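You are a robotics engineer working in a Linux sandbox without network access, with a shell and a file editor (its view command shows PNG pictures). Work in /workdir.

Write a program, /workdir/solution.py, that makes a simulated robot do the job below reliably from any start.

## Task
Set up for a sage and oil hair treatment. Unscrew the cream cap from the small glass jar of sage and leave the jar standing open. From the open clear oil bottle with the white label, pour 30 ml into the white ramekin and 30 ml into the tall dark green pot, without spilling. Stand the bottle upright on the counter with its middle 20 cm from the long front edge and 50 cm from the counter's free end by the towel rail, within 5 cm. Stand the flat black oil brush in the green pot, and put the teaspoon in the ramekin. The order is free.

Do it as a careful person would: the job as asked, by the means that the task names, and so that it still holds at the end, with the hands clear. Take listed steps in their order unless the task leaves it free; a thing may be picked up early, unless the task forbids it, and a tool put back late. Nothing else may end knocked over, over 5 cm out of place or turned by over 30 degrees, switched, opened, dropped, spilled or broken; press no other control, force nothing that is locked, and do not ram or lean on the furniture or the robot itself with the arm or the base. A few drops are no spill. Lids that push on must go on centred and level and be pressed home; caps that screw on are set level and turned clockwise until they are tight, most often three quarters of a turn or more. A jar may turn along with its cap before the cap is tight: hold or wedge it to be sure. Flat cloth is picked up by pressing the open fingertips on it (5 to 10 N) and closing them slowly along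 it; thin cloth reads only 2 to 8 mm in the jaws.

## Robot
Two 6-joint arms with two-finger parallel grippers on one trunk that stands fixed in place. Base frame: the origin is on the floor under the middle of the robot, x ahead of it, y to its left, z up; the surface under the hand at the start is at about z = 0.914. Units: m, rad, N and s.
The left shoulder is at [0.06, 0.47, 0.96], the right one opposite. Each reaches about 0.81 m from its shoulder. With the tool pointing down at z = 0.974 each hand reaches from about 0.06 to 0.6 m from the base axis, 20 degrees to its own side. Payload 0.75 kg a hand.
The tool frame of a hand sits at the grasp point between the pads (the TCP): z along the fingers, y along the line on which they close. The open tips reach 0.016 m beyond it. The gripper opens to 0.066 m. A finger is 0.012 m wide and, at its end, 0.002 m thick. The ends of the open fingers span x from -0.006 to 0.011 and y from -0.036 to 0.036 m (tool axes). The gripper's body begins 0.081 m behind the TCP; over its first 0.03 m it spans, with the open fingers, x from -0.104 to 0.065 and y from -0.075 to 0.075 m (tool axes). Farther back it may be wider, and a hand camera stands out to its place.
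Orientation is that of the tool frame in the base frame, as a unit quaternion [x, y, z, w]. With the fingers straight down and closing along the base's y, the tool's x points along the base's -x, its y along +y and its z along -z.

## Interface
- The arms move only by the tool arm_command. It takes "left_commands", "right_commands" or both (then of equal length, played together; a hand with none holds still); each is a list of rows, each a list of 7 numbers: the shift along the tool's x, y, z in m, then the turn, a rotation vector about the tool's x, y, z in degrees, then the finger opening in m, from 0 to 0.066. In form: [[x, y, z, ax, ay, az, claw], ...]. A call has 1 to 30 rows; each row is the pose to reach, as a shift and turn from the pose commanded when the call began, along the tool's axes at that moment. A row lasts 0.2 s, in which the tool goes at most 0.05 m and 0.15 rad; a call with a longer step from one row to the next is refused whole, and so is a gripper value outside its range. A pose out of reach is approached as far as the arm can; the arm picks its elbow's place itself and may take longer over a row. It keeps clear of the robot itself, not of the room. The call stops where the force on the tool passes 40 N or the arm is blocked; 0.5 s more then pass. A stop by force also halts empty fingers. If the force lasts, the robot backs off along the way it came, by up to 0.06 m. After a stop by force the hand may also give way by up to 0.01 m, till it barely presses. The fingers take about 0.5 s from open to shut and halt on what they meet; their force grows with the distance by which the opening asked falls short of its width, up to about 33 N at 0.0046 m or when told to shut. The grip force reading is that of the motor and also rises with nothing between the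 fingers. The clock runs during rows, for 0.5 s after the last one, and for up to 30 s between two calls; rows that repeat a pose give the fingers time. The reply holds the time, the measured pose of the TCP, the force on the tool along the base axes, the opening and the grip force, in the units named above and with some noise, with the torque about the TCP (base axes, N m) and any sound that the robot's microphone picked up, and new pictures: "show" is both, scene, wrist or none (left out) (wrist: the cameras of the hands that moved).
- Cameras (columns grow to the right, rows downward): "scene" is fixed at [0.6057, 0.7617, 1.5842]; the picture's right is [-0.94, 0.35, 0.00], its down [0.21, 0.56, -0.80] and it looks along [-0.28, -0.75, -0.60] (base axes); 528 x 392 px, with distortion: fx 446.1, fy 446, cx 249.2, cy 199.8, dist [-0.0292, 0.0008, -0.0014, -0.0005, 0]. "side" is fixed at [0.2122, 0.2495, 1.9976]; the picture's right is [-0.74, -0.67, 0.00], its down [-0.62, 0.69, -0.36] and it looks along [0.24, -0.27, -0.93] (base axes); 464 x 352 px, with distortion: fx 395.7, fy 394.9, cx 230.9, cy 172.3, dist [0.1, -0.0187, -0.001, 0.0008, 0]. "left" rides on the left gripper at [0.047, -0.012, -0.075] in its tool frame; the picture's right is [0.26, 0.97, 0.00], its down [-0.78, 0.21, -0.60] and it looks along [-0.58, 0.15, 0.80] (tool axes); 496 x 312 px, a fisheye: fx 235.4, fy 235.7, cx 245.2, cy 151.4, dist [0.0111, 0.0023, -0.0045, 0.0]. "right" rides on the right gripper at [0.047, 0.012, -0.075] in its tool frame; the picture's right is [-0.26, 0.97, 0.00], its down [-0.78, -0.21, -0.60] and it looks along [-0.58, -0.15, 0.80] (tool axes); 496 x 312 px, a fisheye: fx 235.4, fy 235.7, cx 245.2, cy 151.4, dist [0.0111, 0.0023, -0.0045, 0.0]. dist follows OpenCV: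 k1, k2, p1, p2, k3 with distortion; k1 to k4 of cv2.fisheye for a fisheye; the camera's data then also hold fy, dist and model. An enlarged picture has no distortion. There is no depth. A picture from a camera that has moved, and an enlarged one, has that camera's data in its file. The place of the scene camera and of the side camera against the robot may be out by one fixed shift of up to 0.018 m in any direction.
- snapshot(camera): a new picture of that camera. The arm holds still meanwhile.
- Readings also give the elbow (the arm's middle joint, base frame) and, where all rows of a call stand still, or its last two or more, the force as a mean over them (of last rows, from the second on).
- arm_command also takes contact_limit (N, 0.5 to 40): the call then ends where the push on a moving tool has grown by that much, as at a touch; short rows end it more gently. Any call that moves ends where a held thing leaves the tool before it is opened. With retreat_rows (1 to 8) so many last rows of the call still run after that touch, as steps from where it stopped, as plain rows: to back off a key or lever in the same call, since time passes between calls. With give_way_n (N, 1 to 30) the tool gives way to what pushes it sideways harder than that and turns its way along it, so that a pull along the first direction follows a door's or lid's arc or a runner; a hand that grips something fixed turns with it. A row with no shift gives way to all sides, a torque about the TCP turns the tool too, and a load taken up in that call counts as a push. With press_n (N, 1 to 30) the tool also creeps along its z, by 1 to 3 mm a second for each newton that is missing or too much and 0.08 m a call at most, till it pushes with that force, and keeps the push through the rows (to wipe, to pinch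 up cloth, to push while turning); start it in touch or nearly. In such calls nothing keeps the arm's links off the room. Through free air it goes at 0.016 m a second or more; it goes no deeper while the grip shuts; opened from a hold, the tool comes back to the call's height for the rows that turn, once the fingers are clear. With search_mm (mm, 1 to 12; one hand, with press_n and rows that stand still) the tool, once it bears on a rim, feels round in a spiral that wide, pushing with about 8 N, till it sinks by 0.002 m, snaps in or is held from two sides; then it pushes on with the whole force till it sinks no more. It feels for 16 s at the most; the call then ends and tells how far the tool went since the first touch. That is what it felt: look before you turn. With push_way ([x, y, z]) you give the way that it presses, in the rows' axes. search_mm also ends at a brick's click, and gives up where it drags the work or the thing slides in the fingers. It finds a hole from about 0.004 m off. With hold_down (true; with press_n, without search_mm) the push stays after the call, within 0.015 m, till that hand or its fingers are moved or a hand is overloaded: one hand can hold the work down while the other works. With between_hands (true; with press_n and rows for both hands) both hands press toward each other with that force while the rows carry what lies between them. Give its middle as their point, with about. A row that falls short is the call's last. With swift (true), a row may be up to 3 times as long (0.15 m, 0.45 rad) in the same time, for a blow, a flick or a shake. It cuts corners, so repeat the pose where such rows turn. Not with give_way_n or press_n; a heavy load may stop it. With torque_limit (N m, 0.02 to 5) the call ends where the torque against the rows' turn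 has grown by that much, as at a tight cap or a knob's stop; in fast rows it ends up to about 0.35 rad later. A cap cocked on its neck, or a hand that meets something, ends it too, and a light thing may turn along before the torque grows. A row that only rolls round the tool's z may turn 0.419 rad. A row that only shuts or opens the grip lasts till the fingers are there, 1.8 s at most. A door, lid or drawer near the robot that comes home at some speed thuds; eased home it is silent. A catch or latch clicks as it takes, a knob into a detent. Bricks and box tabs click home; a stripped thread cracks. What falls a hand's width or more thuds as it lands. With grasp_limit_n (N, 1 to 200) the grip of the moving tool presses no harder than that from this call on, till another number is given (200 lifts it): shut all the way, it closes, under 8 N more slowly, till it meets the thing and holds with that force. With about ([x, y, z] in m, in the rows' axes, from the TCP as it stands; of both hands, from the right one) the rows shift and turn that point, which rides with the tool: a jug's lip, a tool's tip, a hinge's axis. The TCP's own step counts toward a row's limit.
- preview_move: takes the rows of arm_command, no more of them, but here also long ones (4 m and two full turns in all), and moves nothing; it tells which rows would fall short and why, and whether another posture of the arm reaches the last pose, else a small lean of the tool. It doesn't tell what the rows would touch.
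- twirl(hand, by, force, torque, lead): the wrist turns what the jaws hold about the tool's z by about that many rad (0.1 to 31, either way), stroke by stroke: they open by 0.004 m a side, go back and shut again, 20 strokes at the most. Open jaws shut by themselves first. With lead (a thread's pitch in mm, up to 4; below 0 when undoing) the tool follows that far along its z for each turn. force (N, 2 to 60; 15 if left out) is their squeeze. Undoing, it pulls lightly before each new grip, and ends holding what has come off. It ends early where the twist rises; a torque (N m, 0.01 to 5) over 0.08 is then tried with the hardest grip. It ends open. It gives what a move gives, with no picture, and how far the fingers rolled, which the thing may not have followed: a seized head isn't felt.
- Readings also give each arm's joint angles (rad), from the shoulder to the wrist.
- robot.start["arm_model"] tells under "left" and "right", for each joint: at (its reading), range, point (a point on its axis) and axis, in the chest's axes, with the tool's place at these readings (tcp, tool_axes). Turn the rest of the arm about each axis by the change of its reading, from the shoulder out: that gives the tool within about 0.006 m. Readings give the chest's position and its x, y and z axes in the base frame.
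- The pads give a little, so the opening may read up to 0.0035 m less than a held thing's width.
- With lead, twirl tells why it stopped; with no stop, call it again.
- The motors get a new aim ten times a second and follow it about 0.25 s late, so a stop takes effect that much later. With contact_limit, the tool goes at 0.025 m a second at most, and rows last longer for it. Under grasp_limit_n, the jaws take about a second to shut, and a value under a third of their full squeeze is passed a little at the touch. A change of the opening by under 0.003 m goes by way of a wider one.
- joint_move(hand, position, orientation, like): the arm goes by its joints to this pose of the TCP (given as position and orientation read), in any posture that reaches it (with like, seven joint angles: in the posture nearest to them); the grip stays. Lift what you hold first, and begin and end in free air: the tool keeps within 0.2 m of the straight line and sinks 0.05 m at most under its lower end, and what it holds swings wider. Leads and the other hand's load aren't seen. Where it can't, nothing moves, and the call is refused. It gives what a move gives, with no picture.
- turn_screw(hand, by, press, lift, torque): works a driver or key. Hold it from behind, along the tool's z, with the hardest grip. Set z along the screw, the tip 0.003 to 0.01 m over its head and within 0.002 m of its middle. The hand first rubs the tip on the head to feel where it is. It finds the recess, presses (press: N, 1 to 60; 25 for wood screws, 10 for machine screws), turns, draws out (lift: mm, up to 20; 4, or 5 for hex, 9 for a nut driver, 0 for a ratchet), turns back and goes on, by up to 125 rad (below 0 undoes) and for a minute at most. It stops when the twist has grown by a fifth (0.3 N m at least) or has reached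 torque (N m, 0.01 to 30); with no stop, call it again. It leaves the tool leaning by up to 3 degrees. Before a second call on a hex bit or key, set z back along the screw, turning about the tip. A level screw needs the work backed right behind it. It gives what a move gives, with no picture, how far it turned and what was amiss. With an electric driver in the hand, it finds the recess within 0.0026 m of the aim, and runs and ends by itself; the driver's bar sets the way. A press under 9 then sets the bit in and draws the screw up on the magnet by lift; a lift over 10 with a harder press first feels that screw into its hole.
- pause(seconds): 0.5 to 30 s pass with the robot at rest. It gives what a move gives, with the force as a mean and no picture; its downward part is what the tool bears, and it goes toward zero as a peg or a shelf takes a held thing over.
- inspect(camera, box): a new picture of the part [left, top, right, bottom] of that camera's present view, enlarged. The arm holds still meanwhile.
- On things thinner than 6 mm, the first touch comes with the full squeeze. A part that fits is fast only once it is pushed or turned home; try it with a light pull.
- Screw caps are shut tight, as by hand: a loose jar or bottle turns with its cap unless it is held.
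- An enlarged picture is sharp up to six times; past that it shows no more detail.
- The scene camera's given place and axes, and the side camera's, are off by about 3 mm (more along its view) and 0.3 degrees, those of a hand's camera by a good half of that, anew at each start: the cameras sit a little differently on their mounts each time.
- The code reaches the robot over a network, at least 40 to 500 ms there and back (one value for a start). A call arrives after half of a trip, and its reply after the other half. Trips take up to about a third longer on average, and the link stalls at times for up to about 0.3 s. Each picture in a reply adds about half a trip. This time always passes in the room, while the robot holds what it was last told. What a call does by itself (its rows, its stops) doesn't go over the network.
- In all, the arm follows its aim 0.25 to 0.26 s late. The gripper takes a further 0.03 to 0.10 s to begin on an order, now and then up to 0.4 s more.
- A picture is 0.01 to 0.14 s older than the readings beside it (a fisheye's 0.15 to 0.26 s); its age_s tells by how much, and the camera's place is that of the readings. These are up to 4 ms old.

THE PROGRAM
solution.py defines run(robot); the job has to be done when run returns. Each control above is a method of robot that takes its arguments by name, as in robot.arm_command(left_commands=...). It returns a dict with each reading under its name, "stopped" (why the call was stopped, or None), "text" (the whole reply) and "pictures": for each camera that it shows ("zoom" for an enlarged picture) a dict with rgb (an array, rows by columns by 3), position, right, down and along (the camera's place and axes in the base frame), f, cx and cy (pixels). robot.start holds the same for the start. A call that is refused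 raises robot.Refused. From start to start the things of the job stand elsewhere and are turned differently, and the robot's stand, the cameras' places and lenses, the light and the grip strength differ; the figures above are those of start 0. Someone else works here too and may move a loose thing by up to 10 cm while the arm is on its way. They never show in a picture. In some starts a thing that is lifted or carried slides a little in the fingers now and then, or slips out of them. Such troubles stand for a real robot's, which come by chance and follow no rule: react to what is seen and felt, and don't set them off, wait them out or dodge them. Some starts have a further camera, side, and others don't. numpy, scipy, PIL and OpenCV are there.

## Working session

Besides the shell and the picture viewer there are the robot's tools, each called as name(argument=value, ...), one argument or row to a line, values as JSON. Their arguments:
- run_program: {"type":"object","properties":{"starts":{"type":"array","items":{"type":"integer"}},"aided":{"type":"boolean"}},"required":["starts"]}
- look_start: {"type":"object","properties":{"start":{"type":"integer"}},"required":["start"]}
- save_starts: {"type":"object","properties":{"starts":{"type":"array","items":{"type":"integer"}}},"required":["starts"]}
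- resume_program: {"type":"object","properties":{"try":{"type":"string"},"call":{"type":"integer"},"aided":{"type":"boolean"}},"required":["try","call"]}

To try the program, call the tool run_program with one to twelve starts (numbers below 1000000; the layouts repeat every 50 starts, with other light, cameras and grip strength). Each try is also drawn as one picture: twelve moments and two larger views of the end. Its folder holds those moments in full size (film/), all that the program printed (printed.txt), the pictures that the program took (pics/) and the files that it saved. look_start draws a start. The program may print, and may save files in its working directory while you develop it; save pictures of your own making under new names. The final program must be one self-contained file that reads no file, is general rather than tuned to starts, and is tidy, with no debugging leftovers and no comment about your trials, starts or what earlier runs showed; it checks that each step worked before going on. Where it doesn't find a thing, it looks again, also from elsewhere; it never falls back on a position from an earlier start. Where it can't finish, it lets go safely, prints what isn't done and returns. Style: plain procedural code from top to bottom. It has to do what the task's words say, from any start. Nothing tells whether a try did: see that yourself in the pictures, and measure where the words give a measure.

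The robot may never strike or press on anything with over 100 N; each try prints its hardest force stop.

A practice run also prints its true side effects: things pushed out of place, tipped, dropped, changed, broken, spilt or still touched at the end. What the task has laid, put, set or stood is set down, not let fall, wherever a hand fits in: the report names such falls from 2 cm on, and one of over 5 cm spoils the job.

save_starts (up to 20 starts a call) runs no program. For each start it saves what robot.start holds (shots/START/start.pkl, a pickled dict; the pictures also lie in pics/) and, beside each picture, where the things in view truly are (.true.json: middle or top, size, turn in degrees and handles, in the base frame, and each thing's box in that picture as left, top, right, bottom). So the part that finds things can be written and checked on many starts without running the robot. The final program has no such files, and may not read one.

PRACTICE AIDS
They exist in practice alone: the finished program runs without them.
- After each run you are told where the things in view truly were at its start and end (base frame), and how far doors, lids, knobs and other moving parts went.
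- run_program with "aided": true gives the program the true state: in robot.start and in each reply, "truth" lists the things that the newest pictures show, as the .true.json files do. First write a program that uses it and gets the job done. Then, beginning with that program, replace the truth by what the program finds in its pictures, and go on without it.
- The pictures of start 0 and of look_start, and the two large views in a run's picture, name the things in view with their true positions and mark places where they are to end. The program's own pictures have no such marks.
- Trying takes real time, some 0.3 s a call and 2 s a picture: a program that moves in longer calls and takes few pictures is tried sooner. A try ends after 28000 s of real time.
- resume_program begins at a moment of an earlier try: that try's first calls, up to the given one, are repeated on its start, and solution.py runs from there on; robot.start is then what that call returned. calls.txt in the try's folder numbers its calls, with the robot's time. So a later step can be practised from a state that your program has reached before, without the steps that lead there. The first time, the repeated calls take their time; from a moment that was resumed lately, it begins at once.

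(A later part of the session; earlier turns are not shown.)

```bash
cd /workdir; cat src/f_look.py; cat dev/dbg.py; cat dev/mk.sh
```

```text
# ---------------------------------------------------------------- keeping track of the things

THINGS = ("pot", "ramekin", "jar", "bottle", "brush", "spoon")
OUTWARD = {"left": 1, "right": -1}
BRISTLES_START, BRUSH_END = 0.075, 0.1

# Where a hand's camera overlooks the counter: x, y (outward), z, heading from straight out of the shoulder, pitch, roll.
LOOKOUTS = ((0.33, 0.22, 1.12, 0, 90, 0), (0.43, 0.22, 1.12, 0, 78, 90), (0.42, 0.12, 1.12, 0, 65, 0),
            (0.48, 0.08, 1.16, -30, 30, -90), (0.45, 0.16, 1.16, 30, 30, 90), (0.4, 0.16, 1.16, 0, 45, 150))


def heading(hand, point):
    return np.arctan2(point[..., 1] - SHOULDER[hand][1], point[..., 0] - SHOULDER[hand][0])


def overlook(hand):
    """Pictures of the counter from the hand's camera."""
    pictures, side = [], OUTWARD[hand]
    for x, y, z, yaw, pitch, roll in LOOKOUTS:
        point = np.array([x, side * y, z])
        options = postures(hand, shift(point) @ aim(heading(hand, point) + side * rad(yaw), rad(pitch), -side * rad(roll)))
        if np.isfinite(strain(options).min()):
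            travel(hand, options[strain(options).argmin()], tolerance=0.05)
            pictures.append(hand_picture(hand))
    park(hand)
    return pictures


def park(hand):
    if np.abs(joints(hand) - READY).max() > rad(8):
        travel(hand, READY, OPEN, tolerance=0.05)


def survey():
    """Maps the counter, calibrates both arms on the map and finds the things."""
    S.fixed = {camera: prepare(dict(picture, camera=camera, pose=camera_pose(picture)))
               for camera, picture in S.robot.start["pictures"].items() if camera not in HANDS}
    main = "side" if "side" in S.fixed else "scene"
    find_counter(list(S.fixed.values()))
    tiles = [fixed_picture(main, [(x + dx, y + dy, COUNTER) for dx in (-0.13, 0.13) for dy in (-0.17, 0.17)])
             for x in (0.37, 0.62) for y in (-0.42, -0.1, 0.22)]
    tiles = [tile for tile in tiles if tile] + [S.fixed[main]]
    build_map(tiles)
    for camera, picture in S.fixed.items():
        pose = picture["pose"]
        if camera != main and register(picture)[0] < 0.6:
            picture["pose"] = pose
    views = [picture for hand in HANDS for picture in overlook(hand)]
    if min(len(S.sightings[hand]) for hand in HANDS) < 3:
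        raise GiveUp("the hand cameras cannot find their place on the counter")
    place_map(tiles[:-1] + list(S.fixed.values()) + views)
    find_counter(list(S.fixed.values()) + views)
    sharpen_counter(list(S.fixed.values()) + views)
    pictures = [fixed_picture(camera) for camera in S.fixed] + [view for view in views if view["pose"][2, 2] < -0.6]
    for name in THINGS:
        pose = find(name, pictures)
        if pose is not None:
            S.place[name] = pose
    build_map(tiles)


def track(name, pictures):
    """Finds the thing at or near its last place. Tells whether it is found or merely hidden."""
    known = S.place[name]
    pose, quality, share = refit(name, pictures, known)
    hidden = share < 0.15
    if hidden or quality < CLEAR[name] + 0.15:
        elsewhere = find(name, pictures, known, 0.1 + (CLEAR[name] if hidden else quality))
        if elsewhere is None and (hidden or quality < CLEAR[name]):
            return hidden or quality > CLEAR[name] - 0.1
        pose = pose if elsewhere is None else elsewhere
    if name in ROUND:
        pose[:3, :3] = known[:3, :3]
    S.label_known &= name != "bottle" or norm(pose[:3, 3] - known[:3, 3]) < 0.015
    S.place[name] = pose
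    return True


def lose(name):
    S.lost[name] = S.place.pop(name)
    raise GiveUp(f"the {name} is no longer where it was")


def check_place(name, pictures=()):
    """Measures the thing's place anew, in close-ups and in these pictures."""
    if not track(name, close_ups(S.place[name]) + list(pictures)):
        lose(name)


def look_over():
    """Checks with the fixed cameras that the things which they can see have not been moved."""
    pictures = [fixed_picture(camera) for camera in S.fixed]
    for name in sorted(set(S.place) - S.stowed):
        known = S.place[name]
        pose, quality, share = refit(name, pictures, known)
        if share > 0.5 and (quality < CLEAR[name] + 0.1 or norm(pose[:3, 3] - known[:3, 3]) > 0.01):
            track(name, close_ups(S.place[name]))
            if norm(S.place[name][:3, 3] - known[:3, 3]) < (0.03 if name == "bottle" else 0.012):
                S.place[name] = known


def close_ups(pose):
    """Enlarged pictures of the fixed cameras round this place."""
    corners = apply(shift(pose[:3, 3]), np.array(combos([-0.12, 0.12], [-0.12, 0.12], [0, 0.1])).T)
    return [picture for picture in (fixed_picture(camera, corners) for camera in S.fixed) if picture]


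def look_down_on(pose):
    """A picture of this place from a free hand, in a list that is empty if no hand gets there."""
    turn, pitch, height = combos(rad([0, -30, 30]), rad([90, 75, 60, 45]), [0.25, 0.29])
    options = []
    for hand in set(HANDS) - set(S.held):
        poses = shift(*pose[:2, 3], COUNTER) @ aim(heading(hand, pose[:3, 3]) + turn, pitch) @ shift(0, 0, -height / np.sin(pitch))
        cost, q = rate(hand, poses[:, None], OPEN)
        cost += height / np.sin(pitch) / 0.05
        options.append((cost.min(), hand, q[cost.argmin(), 0]))
    cost, hand, q = min(options, default=(np.inf, None, None))
    if np.isinf(cost):
        return []
    travel(hand, q, OPEN, tolerance=0.05)
    picture = hand_picture(hand)
    park(hand)
    return [picture]


def search(name):
    """Looks for a thing spot by spot, from the fixed cameras and from the hands. Tells whether it is found."""
    near = S.lost.get(name)
    spots = [shift(S.edge + 0.14, S.end - y, COUNTER) for y in (0.55, 0.35, 0.15, 0.75)]
    if near is not None:
        spots = [shift(*near[:2, 3], COUNTER)] + sorted(spots, key=lambda spot: norm(spot[:2, 3] - near[:2, 3]))
    pictures = [fixed_picture(camera) for camera in S.fixed]
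    for spot in spots:
        for look in (close_ups, look_down_on):
            pictures += look(spot)
            pose = find(name, pictures, near if spot is spots[0] else None)
            if pose is not None:
                S.place[name] = pose
                S.label_known &= name != "bottle"
                return True
    return False


def need(*names):
    for name in names:
        if name not in S.place and not search(name):
            raise GiveUp(f"the {name} cannot be found")


def look_at(name, hand):
    """Measures the place of the thing in front of the hand anew."""
    picture = hand_picture(hand)
    if name == "bottle":
        if not see_bottle(picture):
            check_place(name)
            if not see_bottle(picture):
                lose(name)
        return
    pose, quality, share = refit(name, [picture], S.place[name])
    if quality > CLEAR[name] + 0.15 and share > 0.3:
        S.place[name] = pose
    else:
        check_place(name, [picture])


def see_bottle(picture):
    """Measures the standing bottle and its label in a picture from its side. Tells whether it is there."""
    spread = [0.004, 0.001, 0.002, 0, 0, rad(5)]
    rough, outline_shows = find_shoulder(picture, S.place["bottle"])
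    pose = turn_to_label(picture, fit_bottle(picture, turn_to_label(picture, rough), spread)[0])
    starts = [pose] + [shift(rough[:3, 3] - pose[:3, 3] + z * UP) @ pose for z in (-0.003, 0.003)]
    pose, quality = max((fit_bottle(picture, start, spread) for start in starts), key=lambda pair: pair[1])
    if quality < max(0.83, 1.55 - outline_shows):
        return False
    pose[2, 3] = COUNTER
    S.place["bottle"], S.label_known = pose, True
    return True


def sight_cost(grips):
    """How badly the hand's camera sees the bristles, for poses of the brush in the tool frame."""
    ray = apply(grips, [(BRUSH_END, 0, 0.005)])[..., 0, :] - HAND_CAMERA
    return np.interp(np.degrees(np.arctan2(-ray[..., 0], ray[..., 2])), [0, 52, 56, 62, 72, 75, 80], [30, 12, 2, 0, 0, 12, 30])


def see_bristles(hand, picture):
    """Finds how the held brush has swung and slid, by the step from its dark head to its pale bristles.

    Tells whether they show.
    """
    def at(image, x, y):
        return sample(picture, image, apply(tool_pose(hand) @ grips, np.c_[x, open_side * y, np.full(len(x), 0.005)]))[0]

    grip, light = S.held[hand][1], np.log(picture["even"][..., 1] + 0.03)
    open_side = -np.sign((inv(grip) @ picture["mount"])[1, 3])
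    swing, skew, slide = combos(rad(np.arange(-30, 60, 0.5)), rad(np.arange(-2, 2.1, 0.5)), np.arange(-4, 5) * 0.003)
    grips = PADS @ spin(1, swing) @ spin(2, skew) @ inv(PADS) @ grip @ shift(slide, 0, 0)
    x, y = combos([0.003, 0.01, 0.018], np.linspace(0, 0.014, 5))
    colour = at(picture["colours"], BRISTLES_START + x, y)
    step = np.clip((at(light, BRISTLES_START + x, y) - at(light, BRISTLES_START - x, y)) / 0.7, -1, 1)
    clearness = (step * colour[..., SOLID] * (1 - colour[..., GREEN])).mean(1)
    x, y = np.array([(0.01, 0.0055), (0.03, 0.0055), (0.05, 0.018), (0.06, 0.018), (0.07, 0.018), (0.09, 0.018)]).T
    side = np.tanh(np.abs(at(light, x, y + 0.0015) - at(light, x, y - 0.0015)) / 0.5).mean(1)
    best = (clearness + 0.3 * side - 0.02 * ((slide / 0.005) ** 2 + (skew / rad(1.5)) ** 2) - 0.15 * np.abs(swing)).argmax()
    if clearness[best] > 0.6:
        S.held[hand] = ("brush", grips[best])
    return clearness[best] > 0.6


def see_held_bottle(picture, expected):
    """The pose of the bottle in the picture of the hand that holds it, where it may have slid down, and how well it fits."""
    pose, quality, miss = fit_label(picture, expected, expected)
    if quality > 0.8 and miss < 0.0003:
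        return expected, quality
    quality += 0.02
    for slide in (0, 0.02, 0.04):
        if slide == 0 or quality < 0.85:
            slid = expected @ shift(0, 0, -slide)
            rough = fit_bottle(picture, slid, [0.003, 0.001, 0.007, rad(0.3), rad(2.5), rad(4)])[0]
            fine, share, _ = fit_label(picture, rough, slid)
            if share - 3 * slide > quality:
                pose, quality = fine, share - 3 * slide
    closer, share, _ = fit_label(picture, pose, pose)
    return closer if share > quality + 0.02 else pose, quality


def look_in_hand(hand):
    """Measures how the held thing sits in the fingers."""
    check_grip(hand)
    picture = hand_picture(hand)
    name, grip = S.held[hand]
    tool = tool_pose(hand)
    pose, quality = tool @ grip, 0
    if name == "bottle" and by_neck(grip):
        views = [(view, pose) for view in close_ups(pose)]
        change, quality, _ = fit(name, views, np.array([0.003, 0.002, 0.007, rad(2), rad(10), 0]), inv(grip) @ PADS)
        pose, quality = pose @ change, quality + 0.15
    elif name == "bottle":
        pose, quality = see_held_bottle(picture, pose)
    elif name == "spoon":
        spread = np.array([0.004, 0.0015, 0.001, 0, rad(4), rad(0.7)])
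        change, quality, _ = fit(name, [(picture, pose)], spread, inv(grip) @ PADS, stay=0.1)
        pose = pose @ change
    elif name == "brush" and sight_cost(grip) < 20:
        see_bristles(hand, picture)
    if quality > 0.65:
        S.held[hand] = (name, inv(tool) @ pose)
    return picture


# ======== debugging layer (not part of the final program)
import pickle, time as _time, sys as _sys, copy as _copy, os as _os
LOG=[]; TXT=[]; PICS=[]; TRUTH={}; CKPT={}
TN={'jar':'sage jar','open jar':'sage jar','bottle':'coconut oil bottle','ramekin':'oil dish','pot':'brush pot','brush':'oil brush','spoon':'teaspoon','cap':'spice jar lid'}
def say(*a):
    TXT.append(f"[{len(LOG)} p{len(PICS)-1} t{S.reply['clock']:.0f}] "+' '.join(np.array2string(x,precision=4,suppress_small=True,max_line_width=200) if isinstance(x,np.ndarray) else (f'{x:.3g}' if isinstance(x,(float,np.floating)) else str(x)) for x in a))
_print=print
def print(*a): _print(*a); say('PRINT',*a)
_call=call
def call(control,**arguments):
    t0=_time.time(); r=_call(control,**arguments)
    LOG.append(dict(control=control,args=arguments,r={k:v for k,v in r.items() if k!='pictures'},wall=_time.time()-t0))
    if control not in('snapshot','inspect'):
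        ex=[l for l in r['text'].split('\n') if l.strip() and not l.startswith(('left_','right_','chest','clock','stops so far')) and 'allow' not in l]
        if ex: say('REPLY',control,' | '.join(ex)[:400])
    if r.get('truth'): TRUTH.update({t['name']:t for t in r['truth']})
    return r
def state(): return _copy.deepcopy({k:v for k,v in vars(S).items() if k not in('robot','map','fixed','sightings','reply','troubles')})
def bare(p): return {k:v for k,v in p.items() if k not in('colours','plain','even','free')}
def keep(p):
    if p is not None:
        p['n']=len(LOG); p['i']=len(PICS); p['S']=dict(state(),reply={k:v for k,v in S.reply.items() if k not in('pictures','truth','text','arm_model')}); p['truth']=dict(TRUTH)
        f=_sys._getframe(2); p['why']=[]
        while f and f.f_code.co_name!='run': p['why'].append(f.f_code.co_name); f=f.f_back
        PICS.append(p)
        if len(PICS)>24:
            PICS[-24]=bare(PICS[-24])
    return p
_hp=hand_picture; _reg=register; _fp=fixed_picture
def hand_picture(hand): return keep(_hp(hand))
def fixed_picture(camera,points=None): return keep(_fp(camera,points))
def register(picture,search=False):
    a=picture['pose']; m=_reg(picture,search); j=untwist(inv(a)@picture['pose'])
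    say('  reg',picture.get('camera'),round(m[0],2),int(m[1]),(j[:3]*1000).round(1),np.degrees(j[3:]).round(1)); return m
def off(name,pose):
    t=TRUTH.get(TN[name])
    if not t: return ''
    c=apply(pose,[[0,0,{'brush':.004,'spoon':.007,'jar':.047}.get(name,HEIGHT.get(name,0)/2)]])[0]
    return f"true{((c-t['centre'])*1000).round().astype(int).tolist()} yaw{np.degrees(wrap(np.arctan2(pose[1,0],pose[0,0])-rad(t['yaw']))):.0f} tilt{np.degrees(np.arccos(np.clip(pose[2,2],-1,1))):.0f}/{t.get('tilt')}"
def wrapped(name,after):
    f=globals()[name]
    def g(*a,**k):
        before=state(); r=f(*a,**k); after(before,r,*a,**k); return r
    globals()[name]=g
def delta(a,b): j=untwist(inv(a)@b); return f"d{(j[:3]*1000).round(1).tolist()} r{np.degrees(j[3:]).round(1).tolist()}"
_fit=fit
def fit(name,views,*a,**k):
    r=_fit(name,views,*a,**k)
    if _sys._getframe(3).f_code.co_name not in('look_over','g') or _sys._getframe(1).f_code.co_name!='refit': say('   fit',name,[p.get('i') for p,_ in views][:3],r[1],r[2],delta(np.eye(4),r[0]))
    return r
wrapped('look_at',lambda b,r,name,hand: say('look_at',name,hand,delta(b['place'][name],S.place[name]),off(name,S.place[name])))
wrapped('look_in_hand',lambda b,r,hand: say('in_hand',hand,S.held[hand][0],delta(b['held'][hand][1],S.held[hand][1]),'gap',S.reply[hand+'_finger_gap'],off(S.held[hand][0],tool_pose(hand)@S.held[hand][1])))
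wrapped('look_over',lambda b,r: [say('look_over MOVED',n,delta(b['place'][n],S.place[n]),off(n,S.place[n])) for n in S.place if n in b['place'] and not np.allclose(b['place'][n],S.place[n])])
wrapped('search',lambda b,r,n: say('SEARCH',n,r and off(n,S.place[n])))
wrapped('survey',lambda b,r: say('survey',list(S.fixed),S.edge,S.end,(np.array([S.edge+.135,S.end-.78])-TRUTH['counter front']['top'][:2]).round(3) if TRUTH else '',[n+' '+off(n,p) for n,p in S.place.items()],[np.degrees(S.error[h][:6]).round(1) for h in HANDS]))
wrapped('oil_level',lambda b,r,p,pose,low,high: say('LEVEL',r,low,high,'window',np.degrees(window_angle(inv(p['pose']@inv(p['mount']))@pose))))
wrapped('tip',lambda b,r,hand,amount,side: say('TIP',hand,amount,f'{np.degrees(tilt_for(amount)):.2f} {np.degrees(r[0]):.2f}',r[1]))
wrapped('pour_some',lambda b,r,hand,name,amount,side: say('POURED',name,f"want {amount:.1f} got {b['oil']-S.oil:.1f} sum {S.poured[name]:.1f} left {S.oil:.1f} e {np.degrees(S.tilt_error):.2f} miss {mouth_miss(hand,name,side)*1e3:.1f}"))
wrapped('fingers',lambda b,r,hand,claw: say('fingers',hand,claw,r,'z',tool_pose(hand)[2,3]-COUNTER,'F',np.array(S.reply[hand+'_contact_force'])))
wrapped('glide',lambda b,r,hand,pose,**k: say(' glide',hand,r,((tool_pose(hand)[:3,3]-pose[:3,3])*1000).round(1)) if k.get('rounds') in (0,1,4) else None)
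wrapped('reach',lambda b,r,hand,*a: say('reach',hand,np.degrees(r[1][[0,-1]]).round().astype(int).tolist()))
wrapped('check_place',lambda b,r,name,*a: say('check_place',name,delta(b['place'][name],S.place[name]),off(name,S.place[name])))
wrapped('roll_to',lambda b,r,hand,a,*k: say(' roll',hand,np.degrees([a,joints(hand)[5]]).round(1),[(tool_pose(h)[:3,3]*1e3).round().astype(int).tolist() for h in HANDS],S.reply[hand+'_finger_gap']) if _sys._getframe(2).f_code.co_name=='unscrew' else None)
wrapped('fit_label',lambda b,r,p,pose,e: say('   fit label',r[1],r[2]*1e3,delta(pose,r[0])))
wrapped('see_bristles',lambda b,r,hand,p: say('BRISTLES',r,delta(b['held'][hand][1],S.held[hand][1]),off('brush',tool_pose(hand)@S.held[hand][1]),'end',((apply(tool_pose(hand)@S.held[hand][1],[(.1,0,.005)])[0]-S.place['pot'][:3,3])*1e3).round()))
wrapped('leaning_in',lambda b,r,name,v,p: say('LEAN',name,r[1],len(p)))
_attempt=attempt
def attempt(text,step,*a,**kw):
    import traceback
    if not text.startswith('find'): say('=====',text); CKPT[len(LOG)]=dict(state(),sightings=_copy.deepcopy(S.sightings),text=text)
    if any(k in text for k in SKIP): return False
    def logged(*a):
        try: step(*a)
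        except GiveUp: raise
        except Exception: TXT.append(traceback.format_exc()); raise
    try: return _attempt(text,logged,*a,**kw)
    except Exception:
        TXT.append(traceback.format_exc()); _print(traceback.format_exc()[-500:])
        try: recover()
        except Exception: TXT.append(traceback.format_exc())
    finally: open('trace.txt','w').write('\n'.join(TXT)+'\n')
_run=run
def run(robot):
    import traceback
    TRUTH.update({t['name']:t for t in robot.start.get('truth',[])})
    if NO_SIDE(robot): robot.start['pictures'].pop('side',None)
    t0=_time.time()
    try: _run(robot)
    except Exception:
        TXT.append(traceback.format_exc()); _print(traceback.format_exc()[-600:])
    TXT.append(f'real {_time.time()-t0:.0f} cpu {_time.process_time():.0f} poured {S.poured}')
    def packed(p): p=bare(p); p['rgb']=cv2.imencode('.png',p['rgb'])[1]; return p
    for k in range(0,len(PICS),25): pickle.dump([packed(p) for p in PICS[k:k+25]],open(f'p{k//25:02d}.pkl','wb'))
    pickle.dump(dict(start=robot.start,log=LOG,ckpt=CKPT,S=dict(state(),sightings=S.sightings,fixed={c:bare(p) for c,p in S.fixed.items()}),map={c:v[:2] for c,v in getattr(S,'map',{}).items()}),open('log.pkl','wb'))
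    open('trace.txt','w').write('\n'.join(TXT)+'\n')
SKIP=()
def NO_SIDE(robot): return int(abs(robot.start['pictures']['scene']['position'][0])*1e4)%3==0
#!/bin/bash
# mk.sh [extra dev file]: debug build;  mk.sh final: the plain program
cd /workdir
if [ "$1" = final ]; then cat src/[a-y]_*.py > solution.py; else cat src/[a-y]_*.py dev/dbg.py ${1:+dev/$1.py} > solution.py; fi
python3 -m py_compile solution.py; python3 -m pyflakes solution.py 2>/dev/null | head; date
```

```bash
cd /workdir; cat src/d_find.py
```

```text
# ---------------------------------------------------------------- the things and how they look

PALE, GREEN, DARK, SOLID = range(4)
LABEL_FOOT, BAND_FOOT, LABEL_TOP, NECK, BOTTLE_TOP = 0.019, 0.0798, 0.0847, 0.131, 0.14
JAR_TOP, CAP_HEIGHT = 0.099, 0.016

# Round things, as cylinders: radius, foot, top, colour of the foot, of the wall and of the top (None: no clear edge).
ROUND = {
    "ramekin": [(0.045, 0.038, 0.046, None, PALE, PALE), (0.0425, 0.002, 0.036, SOLID, SOLID, None)],
    "pot": [(0.033, 0.0, 0.1, DARK, DARK, GREEN)],
    "jar": [(0.023, JAR_TOP - CAP_HEIGHT, JAR_TOP, None, SOLID, PALE), (0.0187, 0.004, 0.07, None, SOLID, None)],
    "open jar": [(0.0187, 0.004, 0.071, None, SOLID, SOLID)],
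    "cap": [(0.023, 0.0, CAP_HEIGHT, None, SOLID, PALE)],
    "bottle": [(0.0235, LABEL_FOOT, 0.082, None, SOLID, SOLID)],
}
HEIGHT = {"ramekin": 0.046, "pot": 0.1, "jar": JAR_TOP, "open jar": 0.094, "cap": CAP_HEIGHT, "bottle": BOTTLE_TOP}

CLEAR = {"ramekin": 0.55, "pot": 0.4, "jar": 0.5, "open jar": 0.5, "cap": 0.5, "bottle": 0.5, "brush": 0.5, "spoon": 0.45}
WIDTH = {"bottle": 0.046, "jar": 0.044, "open jar": 0.038, "cap": 0.044, "brush": 0.009, "spoon": 0.005}

# Flat things, as stations along their length: x, half width, height, colour up to the next station.
FLAT = {
    "brush": np.array([(-0.1, 0, 0.005, DARK), (-0.1, 0.0055, 0.005, DARK), (0.045, 0.0055, 0.005, DARK),
                       (0.045, 0.0178, 0.005, DARK), (0.075, 0.0178, 0.005, SOLID), (0.1, 0.0175, 0.005, SOLID),
                       (0.1, 0, 0.005, SOLID)]),
    "spoon": np.array([(x, width, z, SOLID) for x, width, z in (
        (-0.07, 0, 0.002), (-0.066, 0.0047, 0.002), (-0.045, 0.0043, 0.005), (0.015, 0.002, 0.013),
        (0.023, 0.004, 0.011), (0.031, 0.0115, 0.01), (0.044, 0.0145, 0.009), (0.057, 0.012, 0.009),
        (0.066, 0.007, 0.009), (0.07, 0, 0.009))]),
}

# How they rest in their vessels: the x that lies on the rim, possible slopes in degrees, how far the end may slide.
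RESTING = {"brush": (-0.003, (64, 68, 72, 76, 80), 0.085), "spoon": (-0.012, (14, 20, 26, 32), 0.03)}
LEANING_CLEAR = {"brush": 0.6, "spoon": 0.45}


def body_balls(name):
    """Balls (x, y, z, radius in the thing's frame) that cover it."""
    if name in FLAT:
        x, width, z, _ = FLAT[name].T
        along = np.linspace(x[0] + 0.008, x[-1] - 0.008, 12)
        return np.c_[along, 0 * along, np.interp(along, x, z), np.interp(along, x, width) + 0.003]
    radius, height = ROUND[name][0][0], HEIGHT[name]
    ball = min(radius, 0.7 * height)
    balls = [(0, 0, z, ball) for z in np.linspace(0.6 * ball, height - 0.6 * ball, int(1.5 * height / ball))]
    if name == "bottle":
        return np.array(balls[:-2] + [(0, 0, 0.1, radius), (0, 0, height - 0.008, 0.013)])
    rim = [(*spin(2, a)[:2, 0] * (radius - 0.008), z, 0.01) for a in np.arange(12) * np.pi / 6 for z in (0.008, height - 0.008)]
    return np.array(balls + rim * (ball < radius))


def placed_balls(name, pose):
    balls = body_balls(name)
    return np.c_[apply(pose, balls[:, :3]), balls[:, 3]]


def posts(name):
    """Upright cylinders (x, y, radius, height over the counter) that cover the thing where it is."""
    pose = S.place[name]
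    if name in ROUND:
        return [(*pose[:2, 3], ROUND[name][0][0], HEIGHT[name])]
    return [(x, y, radius, z - COUNTER + min(radius, 0.006)) for x, y, z, radius in placed_balls(name, pose)]


def outline(name, eye):
    """Points on the thing's outline as seen from the eye, their outward normals and the colour inside them."""
    lines = []
    if name in FLAT:
        for side in (1, -1):
            corners = FLAT[name][:, :3] * [1, side, 1]
            for a, b, colour in zip(corners, corners[1:], FLAT[name][:, 3]):
                lines.append((np.linspace(a, b, int(norm(b - a) / 0.005) + 2), np.cross(UP * side, b - a), colour))
    for radius, foot, top, foot_colour, wall_colour, top_colour in ROUND.get(name, ()):
        facing = np.arctan2(eye[1], eye[0])
        half = np.arccos(min(radius / (norm(eye[:2]) + 1e-9), 1))
        for z, colour, way in ((foot, foot_colour, -1), (top, top_colour, 1)):
            first, last = (half, 2 * np.pi - half) if way * (eye[2] - z) > 0 else (-half, half)
            if colour is not None and last > first:
                radial = spin(2, facing + np.linspace(first, last, int((last - first) * radius / 0.004) + 2))[:, :3, 0]
                lines.append((radius * radial + z * UP, radial[1:] + way * UP, colour))
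        slant = norm(eye[:2]) / norm(eye - top * UP)
        for radial in spin(2, facing + np.array([-half, half]))[:, :3, 0] if half else ():
            heights = np.linspace(foot, top, int((top - foot) * slant / 0.004) + 2)
            lines.append((radius * radial + np.outer(heights, UP), radial, wall_colour))
    return edge_points(lines, eye)


def edge_points(lines, eye):
    points, normals, colours = [], [], []
    for line, outward, colour in lines:
        points.append((line[1:] + line[:-1]) / 2)
        normal = np.cross(np.diff(line, axis=0), points[-1] - eye)
        normals.append(normal * np.sign((normal * outward).sum(1))[:, None] / norm(normal, axis=1)[:, None])
        colours += [int(colour)] * len(normal)
    return np.vstack(points), np.vstack(normals), np.array(colours)


def ramp(values, low, high):
    return np.clip((values - low) / (high - low), 0, 1)


def colour_layers(picture):
    """How pale, green, dark and unlike wood each pixel is, and its colour with the wood's grain and glare taken out."""
    rgb = blur(picture["rgb"].astype(np.float32), 0.6) + 1
    red, green, blue = np.moveaxis(rgb, -1, 0)
    sure = (red > 90) & (blue < 0.3 * red) & (green < 0.8 * red)
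    picture["even"] = rgb = rgb / (np.median(red[sure]) if sure.mean() > 0.03 else 180)
    red, green, blue = np.moveaxis(rgb, -1, 0)
    span = int(min(0.055 * picture["f"] / max(picture["pose"][2, 3] - COUNTER, 0.1), 150))
    glare = cv2.morphologyEx(blur(blue, span / 12), cv2.MORPH_OPEN, np.ones((span, span)))
    glare = np.clip(1.2 * glare - 0.12, 0, 0.45) * ramp(red, 0.85, 1.0)
    wood = ramp((blue - glare) / red, 0.27, 0.13) * ramp(green / red, 0.92, 0.82)
    solid, bright = 1 - wood * ramp(red, 0.15, 0.3), np.maximum(red, green)
    plain = solid[..., None] * rgb + (1 - solid[..., None]) * np.float32([0.9, 0.5, 0.0])
    return np.dstack([solid * ramp(bright, 0.55, 0.8) * ramp(green / red, 0.78, 0.88), ramp(red / green, 0.95, 0.75),
                      solid * ramp(bright - glare, 0.9, 0.7), solid]), plain


def paint_balls(mask, picture, balls):
    ray = balls[:, :3] - picture["pose"][:3, 3]
    depth = norm(ray, axis=1) if picture.get("model") == "fisheye" else ray @ picture["pose"][:3, 2]
    ahead = (ray @ picture["pose"][:3, 2] > 0.2 * norm(ray, axis=1)) & (depth > balls[:, 3])
    for pixel, size in zip(project(picture, balls[ahead, :3]), (balls[:, 3] / depth)[ahead]):
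        cv2.circle(mask, tuple(int(v) for v in pixel), int(picture["f"] * np.tan(np.arcsin(size))) + 1, 0, -1)


def prepare(picture):
    """Adds the picture's colour layers, and a mask of what the robot and its load do not hide."""
    picture["colours"], picture["plain"] = colour_layers(picture)
    mask = np.ones(picture["rgb"].shape[:2], np.float32)
    for hand in HANDS:
        gap, tool = S.reply[hand + "_finger_gap"], tool_pose(hand)
        if picture["camera"] != hand:
            centres, radii = arm_balls(hand, joints(hand), gap)
            upper = apply(true_links(hand, joints(hand))[0], UPPER_ARM_BALLS[:, :3])
            paint_balls(mask, picture, np.r_[np.c_[centres, radii + 0.004], np.c_[upper, UPPER_ARM_BALLS[:, 3]]])
            continue
        for side in (-1, 1):
            corners = [(x, side * (gap / 2 + y), z) for xs, ys, z in FINGER for x in xs for y in ys]
            pixels = project(dict(picture, pose=picture["mount"]), np.linspace(corners, corners[::-1], 5).reshape(-1, 3))
            cv2.fillConvexPoly(mask, cv2.convexHull(pixels.astype(np.int32)), 0)
        mask[shrink(picture["rgb"].max(-1) < 8, 3)] = 0
    picture["free"] = mask
    picture["held"] = {name: tool_pose(hand) @ pose for hand, (name, pose) in S.held.items()}
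    return picture


FINGER = [((-0.008, 0.008), (-0.001, 0.004), 0.018), ((-0.033, 0.02), (-0.001, 0.03), -0.045),
          ((-0.04, 0.0), (0.0, 0.045), -0.05)]


def open_view(picture, name, where=None):
    """The mask of what neither the robot nor the other things hide; those behind `where` do not count."""
    mask, eye = picture["free"].copy(), picture["pose"][:3, 3]
    for other, pose in {**S.place, **picture["held"]}.items():
        if other != name:
            balls = placed_balls(other, pose)
            if where is not None:
                balls = balls[norm(balls[:, :3] - eye, axis=1) < norm(where - eye)]
            paint_balls(mask, picture, balls)
    return mask


def candidates(name, pictures, near=None):
    """The likeliest poses of the thing on the counter, by its colours and its shape."""
    cell = 3 * MAP_STEP
    grid = map_grid(3)
    masks = [open_view(picture, name) for picture in pictures]

    def layer(colour, height):
        total, weight = 0, 1e-3
        for picture, mask in zip(pictures, masks):
            points = grid + height * UP
            size = pixel_size(picture, points)
            smooth = blur(picture["colours"][..., colour], max(0.3, 0.3 * cell / np.percentile(size, 10)))
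            image, seen = sample(picture, np.dstack([smooth, mask]), points)
            trust = seen * image[..., 1] / (1 + (size / 0.004) ** 2)
            total, weight = total + trust * image[..., 0], weight + trust
        return (total / weight).astype(np.float32)

    def contrast(image, inside, around):
        return cv2.filter2D(image, -1, (inside / inside.sum() - around / around.sum()).astype(np.float32))

    x, y = np.meshgrid(*[np.arange(-38, 39) * cell] * 2, indexing="ij")
    scores, yaws = [], [0.0]
    if name in FLAT:
        yaws = np.arange(72) * np.pi / 36
        image, stations = layer(SOLID, 0.006), FLAT[name]
        for yaw in yaws:
            along, across = x * np.cos(yaw) + y * np.sin(yaw), np.abs(y * np.cos(yaw) - x * np.sin(yaw))
            beyond = np.maximum(across - np.interp(along, *stations[1:-1, :2].T), np.abs(along) - stations[-1, 0])
            scores.append(contrast(image, ramp(beyond, cell / 2, -cell / 2), (beyond > cell) & (beyond < 0.012)))
    else:
        radius, foot, top, _, wall_colour, top_colour = ROUND[name][0]
        beyond = np.hypot(x, y) - radius
        inside, around = (beyond < 0) & (beyond > -0.022), (beyond > cell) & (beyond < 0.014)
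        scores.append(0.7 * contrast(layer(top_colour, top), inside, around)
                      + 0.3 * contrast(layer(SOLID, HEIGHT[name] / 3), inside, around))
    scores = np.array(scores)
    allowed = ((grid[..., 0] > S.edge) & (grid[..., 0] < S.edge + (0.29 if near is None else 0.36)) & (grid[..., 1] < S.end)
               & (grid[..., 1] > S.end - 1.0))
    if near is not None:
        allowed &= norm(grid[..., :2] - near[:2, 3], axis=-1) < 0.14
    best, found = np.where(allowed, scores.max(0), -1), []
    while len(found) < 3 and best.max() > 0.15:
        i, j = np.unravel_index(best.argmax(), best.shape)
        found.append((shift(grid[i, j]) @ spin(2, yaws[scores[:, i, j].argmax()]), best[i, j]))
        best[(norm(grid - grid[i, j], axis=-1) < 0.025) | (best < 0.6 * found[0][1])] = -1
    return found


def fit(name, views, spread, frame=np.eye(4), edges=outline, stay=0.0):
    """Shifts and turns the thing, by about `spread` along the frame's axes, until its outline lies on edges.

    Each view is a picture and the thing's expected pose in it. Gives the change of the pose in the thing's own
    frame, the share of the outline that shows as an edge and the share of it that is in view. The pose only
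    changes if that puts a share of more than `stay` on edges.
    """
    prepared = []
    for picture, pose in views:
        eye = apply(inv(pose), [picture["pose"][:3, 3]])[0]
        points, normals, colours = edges(name, eye)
        mask = open_view(picture, name, pose[:3, 3])
        pixel = norm(points - eye, axis=1) / picture["f"]
        local = dict(picture, pose=inv(pose) @ picture["pose"])
        free, seen = sample(local, mask, points[None])
        keep = (seen & (free > 0.9))[0]
        if keep.sum() > 5:
            prepared.append((local, points[keep], normals[keep], colours[keep], pixel[keep], keep.mean()))
    if not prepared:
        return np.eye(4), 0.0, 0.0
    weights = np.array([share / (np.median(pixel) + 0.0007) for *_, pixel, share in prepared])

    def support(changes, reach):
        shares = []
        for local, points, normals, colours, pixel, _ in prepared:
            step = normals * np.maximum(1.3 * pixel, reach)[:, None]
            inner, outer = [project(local, apply(changes, points + way * step)).astype(np.float32) for way in (-1, 1)]
            jump = cv2.remap(local["plain"], inner, None, 1) - cv2.remap(local["plain"], outer, None, 1)
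            right = np.take_along_axis(cv2.remap(local["colours"], inner, None, 1), colours[None, :, None], -1)[..., 0]
            shares.append((np.tanh(norm(jump, axis=-1) / 0.3) * (0.2 + 0.8 * right)).mean(1))
        return weights @ shares / weights.sum()

    random = np.random.default_rng(0)
    mean, scatter = np.zeros(6), np.eye(6)
    for count, reach in ((1500, 0.003), (500, 0.002), (300, 0.0014), (300, 0.001), (300, 0.0007), (300, 0.0005), (300, 0.0004)):
        trials = random.multivariate_normal(mean, scatter, count)
        x = trials * spread
        changes = frame @ shift(x[:, :3]) @ spin(2, x[:, 5]) @ spin(1, x[:, 4]) @ spin(0, x[:, 3]) @ inv(frame)
        scores = support(changes, reach)
        best = np.argsort(0.004 * (trials ** 2 * (spread > 0)).sum(1) - scores)[:20]
        mean, scatter = trials[best].mean(0), 1.5 * np.cov(trials[best].T) + 0.05 * scatter
    unchanged, in_view = support(np.eye(4)[None], reach)[0], max(share for *_, share in prepared)
    if unchanged + stay > scores[best[0]]:
        return np.eye(4), unchanged, in_view
    return changes[best[0]], scores[best[0]], in_view


def refit(name, pictures, pose):
    """The pose of a thing on the counter that is close to this one, how well it fits and how much of it shows."""
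    spread = np.array([0.004, 0.004, 0, 0, 0, rad(3) * (name in FLAT)])
    change, quality, share = fit(name, [(picture, pose) for picture in pictures], spread)
    return pose @ change, quality, share


def find(name, pictures, near=None, least=0.0):
    """The thing's pose on the counter, or None if the pictures do not show it clearly and better than `least`."""
    best, found = 0, None
    for pose, score in candidates(name, pictures, near):
        pose, quality, share = refit(name, pictures, pose)
        if quality > max(CLEAR[name], least) and share > 0.3 and quality + score / 2 > best:
            best, found = quality + score / 2, pose
    return found


def leaning_in(name, vessel, pictures):
    """The pose in which the pictures best show the thing's handle leaning out over the vessel's rim, and how clearly."""
    on_rim, slopes, slide = RESTING[name]
    yaw, skew, slope = combos(rad(np.arange(0, 360, 4)), rad(np.arange(-24, 25, 6)), rad(slopes))
    rim = shift(S.place[vessel][:3, 3]) @ spin(2, yaw) @ shift(0.006 - ROUND[vessel][0][0], 0, HEIGHT[vessel] + 0.002)
    x = np.linspace(FLAT[name][0, 0] + 0.008, on_rim, 14)
    handle = np.c_[x, 0 * x, np.interp(x, *FLAT[name][:, [0, 2]].T)]
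    poses = rim @ spin(2, skew) @ spin(1, slope) @ shift(-handle[-1])
    points, scores = apply(poses, handle[:-2]), []
    for picture in pictures:
        across = np.cross(poses[:, None, :3, 0], points - picture["pose"][:3, 3])
        across *= 0.011 / norm(across, axis=-1, keepdims=True)
        left, middle, right = [sample(picture, picture["plain"], points + way * across)[0] for way in (-1, 0, 1)]
        colour = sample(picture, picture["colours"][..., int(FLAT[name][0, 3])] * picture["free"], points)[0]
        ridge = np.minimum(norm(middle - left, axis=-1), norm(middle - right, axis=-1))
        scores.append((np.tanh(ridge / 0.3) * colour).mean(1))
    as_put = norm(points[:, 0] - apply(S.place.get(name, np.eye(4)), handle)[0], axis=1) < slide
    score = sum(scores) / max(len(scores), 1) * np.where(as_put, 1, 0.85)
    return poses[score.argmax()], score.max()


def find_counter(pictures):
    """Where the wood ends toward the robot and toward the left."""
    grid = map_grid(2)
    wood = np.full(grid.shape[:2], np.nan)
    for picture in pictures:
        image, seen = sample(picture, np.dstack([picture["colours"][..., SOLID], picture["free"]]), grid)
        seen &= (image[..., 1] > 0.9) & (pixel_size(picture, grid) < 0.008)
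        wood = np.fmin(wood, np.where(seen, 1 - 2 * image[..., 0], np.nan))
    wood = np.where(wood > 0, wood, np.nan_to_num(wood) / (1 + len(pictures))) * (grid[..., 1] > -0.4)
    counter = np.cumsum(np.cumsum(wood[::-1], 0)[::-1], 1)
    i, j = np.unravel_index(counter.argmax(), counter.shape)
    S.edge, S.end = grid[i, j, :2]


def sharpen_counter(pictures):
    """Sets the counter's front edge and free end to the first step toward the wood's red, coming from outside."""
    inward, along = np.meshgrid(np.arange(-65, 31) * 0.001, np.arange(0.02, 0.8, 0.004))
    moves = []
    for side, (x, y) in enumerate(((inward, along), (0.4 * along, inward))):
        points = np.stack([S.edge + x, S.end - y, np.full(x.shape, COUNTER)], -1)
        steps = [np.zeros((1, x.shape[1] - 6))]
        for picture in pictures:
            if (picture["pose"][0, 3] > S.edge, picture["pose"][1, 3] < S.end)[side]:
                image, seen = sample(picture, np.dstack([picture["even"] + 0.05, picture["free"]]), points)
                seen &= (image[..., 3] > 0.9) & (pixel_size(picture, points) < 0.0055)
                red = np.log(np.where(seen, image[..., 0], np.nan) / (image[..., 1] + 1e-6))
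                steps.append(red[:, 6:] - red[:, :-6])
        step = np.nanpercentile(np.concatenate(steps), 40, axis=0)
        first = (step > 0.25 * step.max()).argmax()
        moves.append(inward[0, 3 + first + step[first:first + 8].argmax()] * (step.max() > 0.05))
    S.edge, S.end = S.edge + moves[0], S.end - moves[1]
```

```bash
cd /workdir; cat dev/plan.py; cat dev/judge.py; nproc
```

```text
# kinematic dry run of the task layer with perfect perception: python3 dev/plan.py first last [verbose]
exec(open('/workdir/dev/lib.py').read())
import time,io,contextlib,traceback
class Fake:
    class Refused(Exception): pass
    def __init__(s):
        s.start=pickle.load(open('/workdir/shots/0/start.pkl','rb'))
        s.r={k:v for k,v in s.start.items() if k not in('pictures','arm_model')}; s.r['text']=''; s.calls=0; s.width=.04
        s.q={h:np.array(s.r[h+'_joint angles'])[[0,1,3,4,5,6]]*JOINT_SIGN[h] for h in HANDS}
    def arm_command(s,**kw):
        s.calls+=1
        for h in HANDS:
            rows=kw.get(h+'_commands')
            if not rows: continue
            assert len(rows)<=30
            T0=links(SHOULDER[h],s.q[h])[2]; P=T0
            for row in rows:
                T=T0@twist(np.r_[row[:3],np.radians(row[3:6])]); d=untwist(inv(P)@T); P=T
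                assert norm(d[:3])<=.05 and norm(d[3:])<=.15,d
                s.q[h]=nearest(solve_links(SHOULDER[h],T),s.q[h]); assert not np.isnan(s.q[h]).any()
            s.r=dict(s.r); q=s.q[h]*JOINT_SIGN[h]; s.r[h+'_joint angles']=[q[0],q[1],0,*q[2:]]; s.r[h+'_position']=T[:3,3]; s.r[h+'_orientation']=Rotation.from_matrix(T[:3,:3]).as_quat()
            s.r[h+'_finger_gap']=rows[-1][6] or s.width; s.r['clock']+=.2*len(rows)+.5
        return s.r
    def pause(s,seconds): s.r['clock']+=seconds; return s.r
    def twirl(s,**kw): s.r['clock']+=20; return s.r
DEAD_BAND=DEAD_BAND*1e-9
def sag(q): return np.zeros(6)
def survey():
    S.edge,S.end=L['edge'],L['end']
    for k,(x,y,yaw) in L['place'].items(): S.place[k]=shift(x,y,COUNTER)@spin(2,yaw*(k!='bottle'))
    if n>=50:
        rng=np.random.default_rng(n+1000); S.edge+=rng.normal(-.005,.004); S.end+=rng.normal(-.004,.002); d=np.r_[rng.normal(0,.004,2),0]
        for k in S.place: S.place[k]=shift(d+np.r_[rng.normal(0,.002,2),0])@S.place[k]
        for h in HANDS: S.error[h]=np.r_[rng.normal(0,1,6)*rad([.5,.5,.3,1.5,1.5,2]),rng.normal(0,.002,3)]
    if n>=100:
        k=THINGS[rng.integers(6)]; old=S.place.pop(k)
        for _ in range(200):
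            a,r=rng.uniform(0,6.28),rng.uniform(.03,.1); new=shift(r*np.cos(a),r*np.sin(a),0)@old; b=placed_balls(k,new)
            if room_clearance(b[:,:3],b[:,3],{'counter':1})>.008 and (b[:,0]-b[:,3]).min()>S.edge and (b[:,1]+b[:,3]).max()<S.end and (b[:,0]+b[:,3]).max()<S.edge+.3: break
        else: new=old
        S.place[k]=new; EV.append(f'[{k} {((new-old)[:2,3]*1000).round()}]')
def look_at(name,hand):
    S.robot.width=WIDTH[name]-.002
    if name=='bottle' and not S.label_known: S.label_known=True; S.place[name]=S.place[name]@spin(2,YAW)
def look_in_hand(hand): pass
def look_over(): pass
def hand_picture(hand): pass
def close_ups(pose): return []
def track(name,p): return True
def read_oil(hand,p,least,most):
    left=120 if S.oil is None else (least+most)/2 if S.filling else S.oil
    if S.filling: S.poured[S.filling]+=S.oil-left
    S.oil,S.filling=left,None
def touch_down(hand,pose): glide(hand,pose)
def leaning_in(name,v,p): return S.place[name],1
def check_place(n,p=()): pass
def see_bristles(h,p): return True
if os.environ.get('ONLY'):
    _att=attempt
    def attempt(text,step,*a,**k):
        if text.startswith('stand the bottle'): S.place['bottle']=shift(bottle_goal())
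        return _att(text,step,*a,**k) if os.environ['ONLY'] in text or 'survey' in text else True
_reach=reach
def reach(hand,plan,look,claw=None):
    n=[0]
    def lk(): n[0]+=1; look()
    b,q=_reach(hand,plan,lk,claw); who=sys._getframe(1).f_code.co_name
    if who=='hover': who=sys._getframe(3).f_code.co_name
    if who=='grasp': who='g_'+sys._getframe(1).f_locals['name']
    if n[0]: EV.append(f"{hand[0].upper()}{who[:9]}:{plan()[0][b]:.1f}"+'*'*(n[0]-1)); 
    if VERB: print(hand,who,np.degrees(q[[0,-1]]).round())
    return b,q
VERB=len(sys.argv)>3
for n in range(int(sys.argv[1]),int(sys.argv[2])+1):
    L=layouts()[n%50]; YAW=np.random.default_rng(n).uniform(0,6.28) if n>=50 else L['place']['bottle'][2]; EV=[]; t0=time.time(); out=io.StringIO(); vars(S).clear(); R=Fake()
    try:
        with contextlib.redirect_stdout(sys.stdout if VERB else out): run(R)
    except Exception: EV.append(traceback.format_exc()[-500:])
    print(n,f"{R.r['clock']:.0f}s {time.time()-t0:.0f}c",' '.join(EV),' '.join(dict.fromkeys(out.getvalue().split('\n')))[:300],flush=True)
# judge.py prefix : end state of aided runs from the logged truth, with the notable trace lines
exec(open('/workdir/dev/lib.py').read())
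import re
for run in sorted(glob.glob(f'/workdir/runs/{sys.argv[1]}*')):
    if not os.path.exists(run+'/log.pkl'): print(run,'no log'); continue
    d=pickle.load(open(run+'/log.pkl','rb')); T={t['name']:t for t in d['start'].get('truth',[])}; T0=dict(T)
    for l in d['log']: T.update({t['name']:t for t in l['r'].get('truth') or []})
    c=lambda k,T=T: np.array(T[TN[k]]['centre']); e=T['counter front']['top']
    F=max(norm(l['r'][h+'_contact_force']) for l in d['log'] for h in HANDS if 'left_position' in l['r'])
    print(run[14:],'bottle %.0f tilt %s | brush %.0f z%.3f | spoon %.0f z%.3f | cap z%.3f | jar %.0f | F %.0f |'%(norm(c('bottle')[:2]-[e[0]+.065,e[1]+.28])*1e3,T[TN['bottle']].get('tilt'),norm((c('brush')-c('pot'))[:2])*1e3,c('brush')[2],norm((c('spoon')-c('ramekin'))[:2])*1e3,c('spoon')[2],c('cap')[2],norm(c('jar')-c('jar',T0))*1e3,F),{k:round(float(v),1) for k,v in d['S']['poured'].items()},'side' in d['S']['fixed'])
    for l in open(run+'/trace.txt'):
        if re.search(r'PRINT (?!All done)|SEARCH|MOVED|LEVEL None|BRISTLES False|Traceback|REPLY',l): print('     ',l.strip()[:170])
2
```

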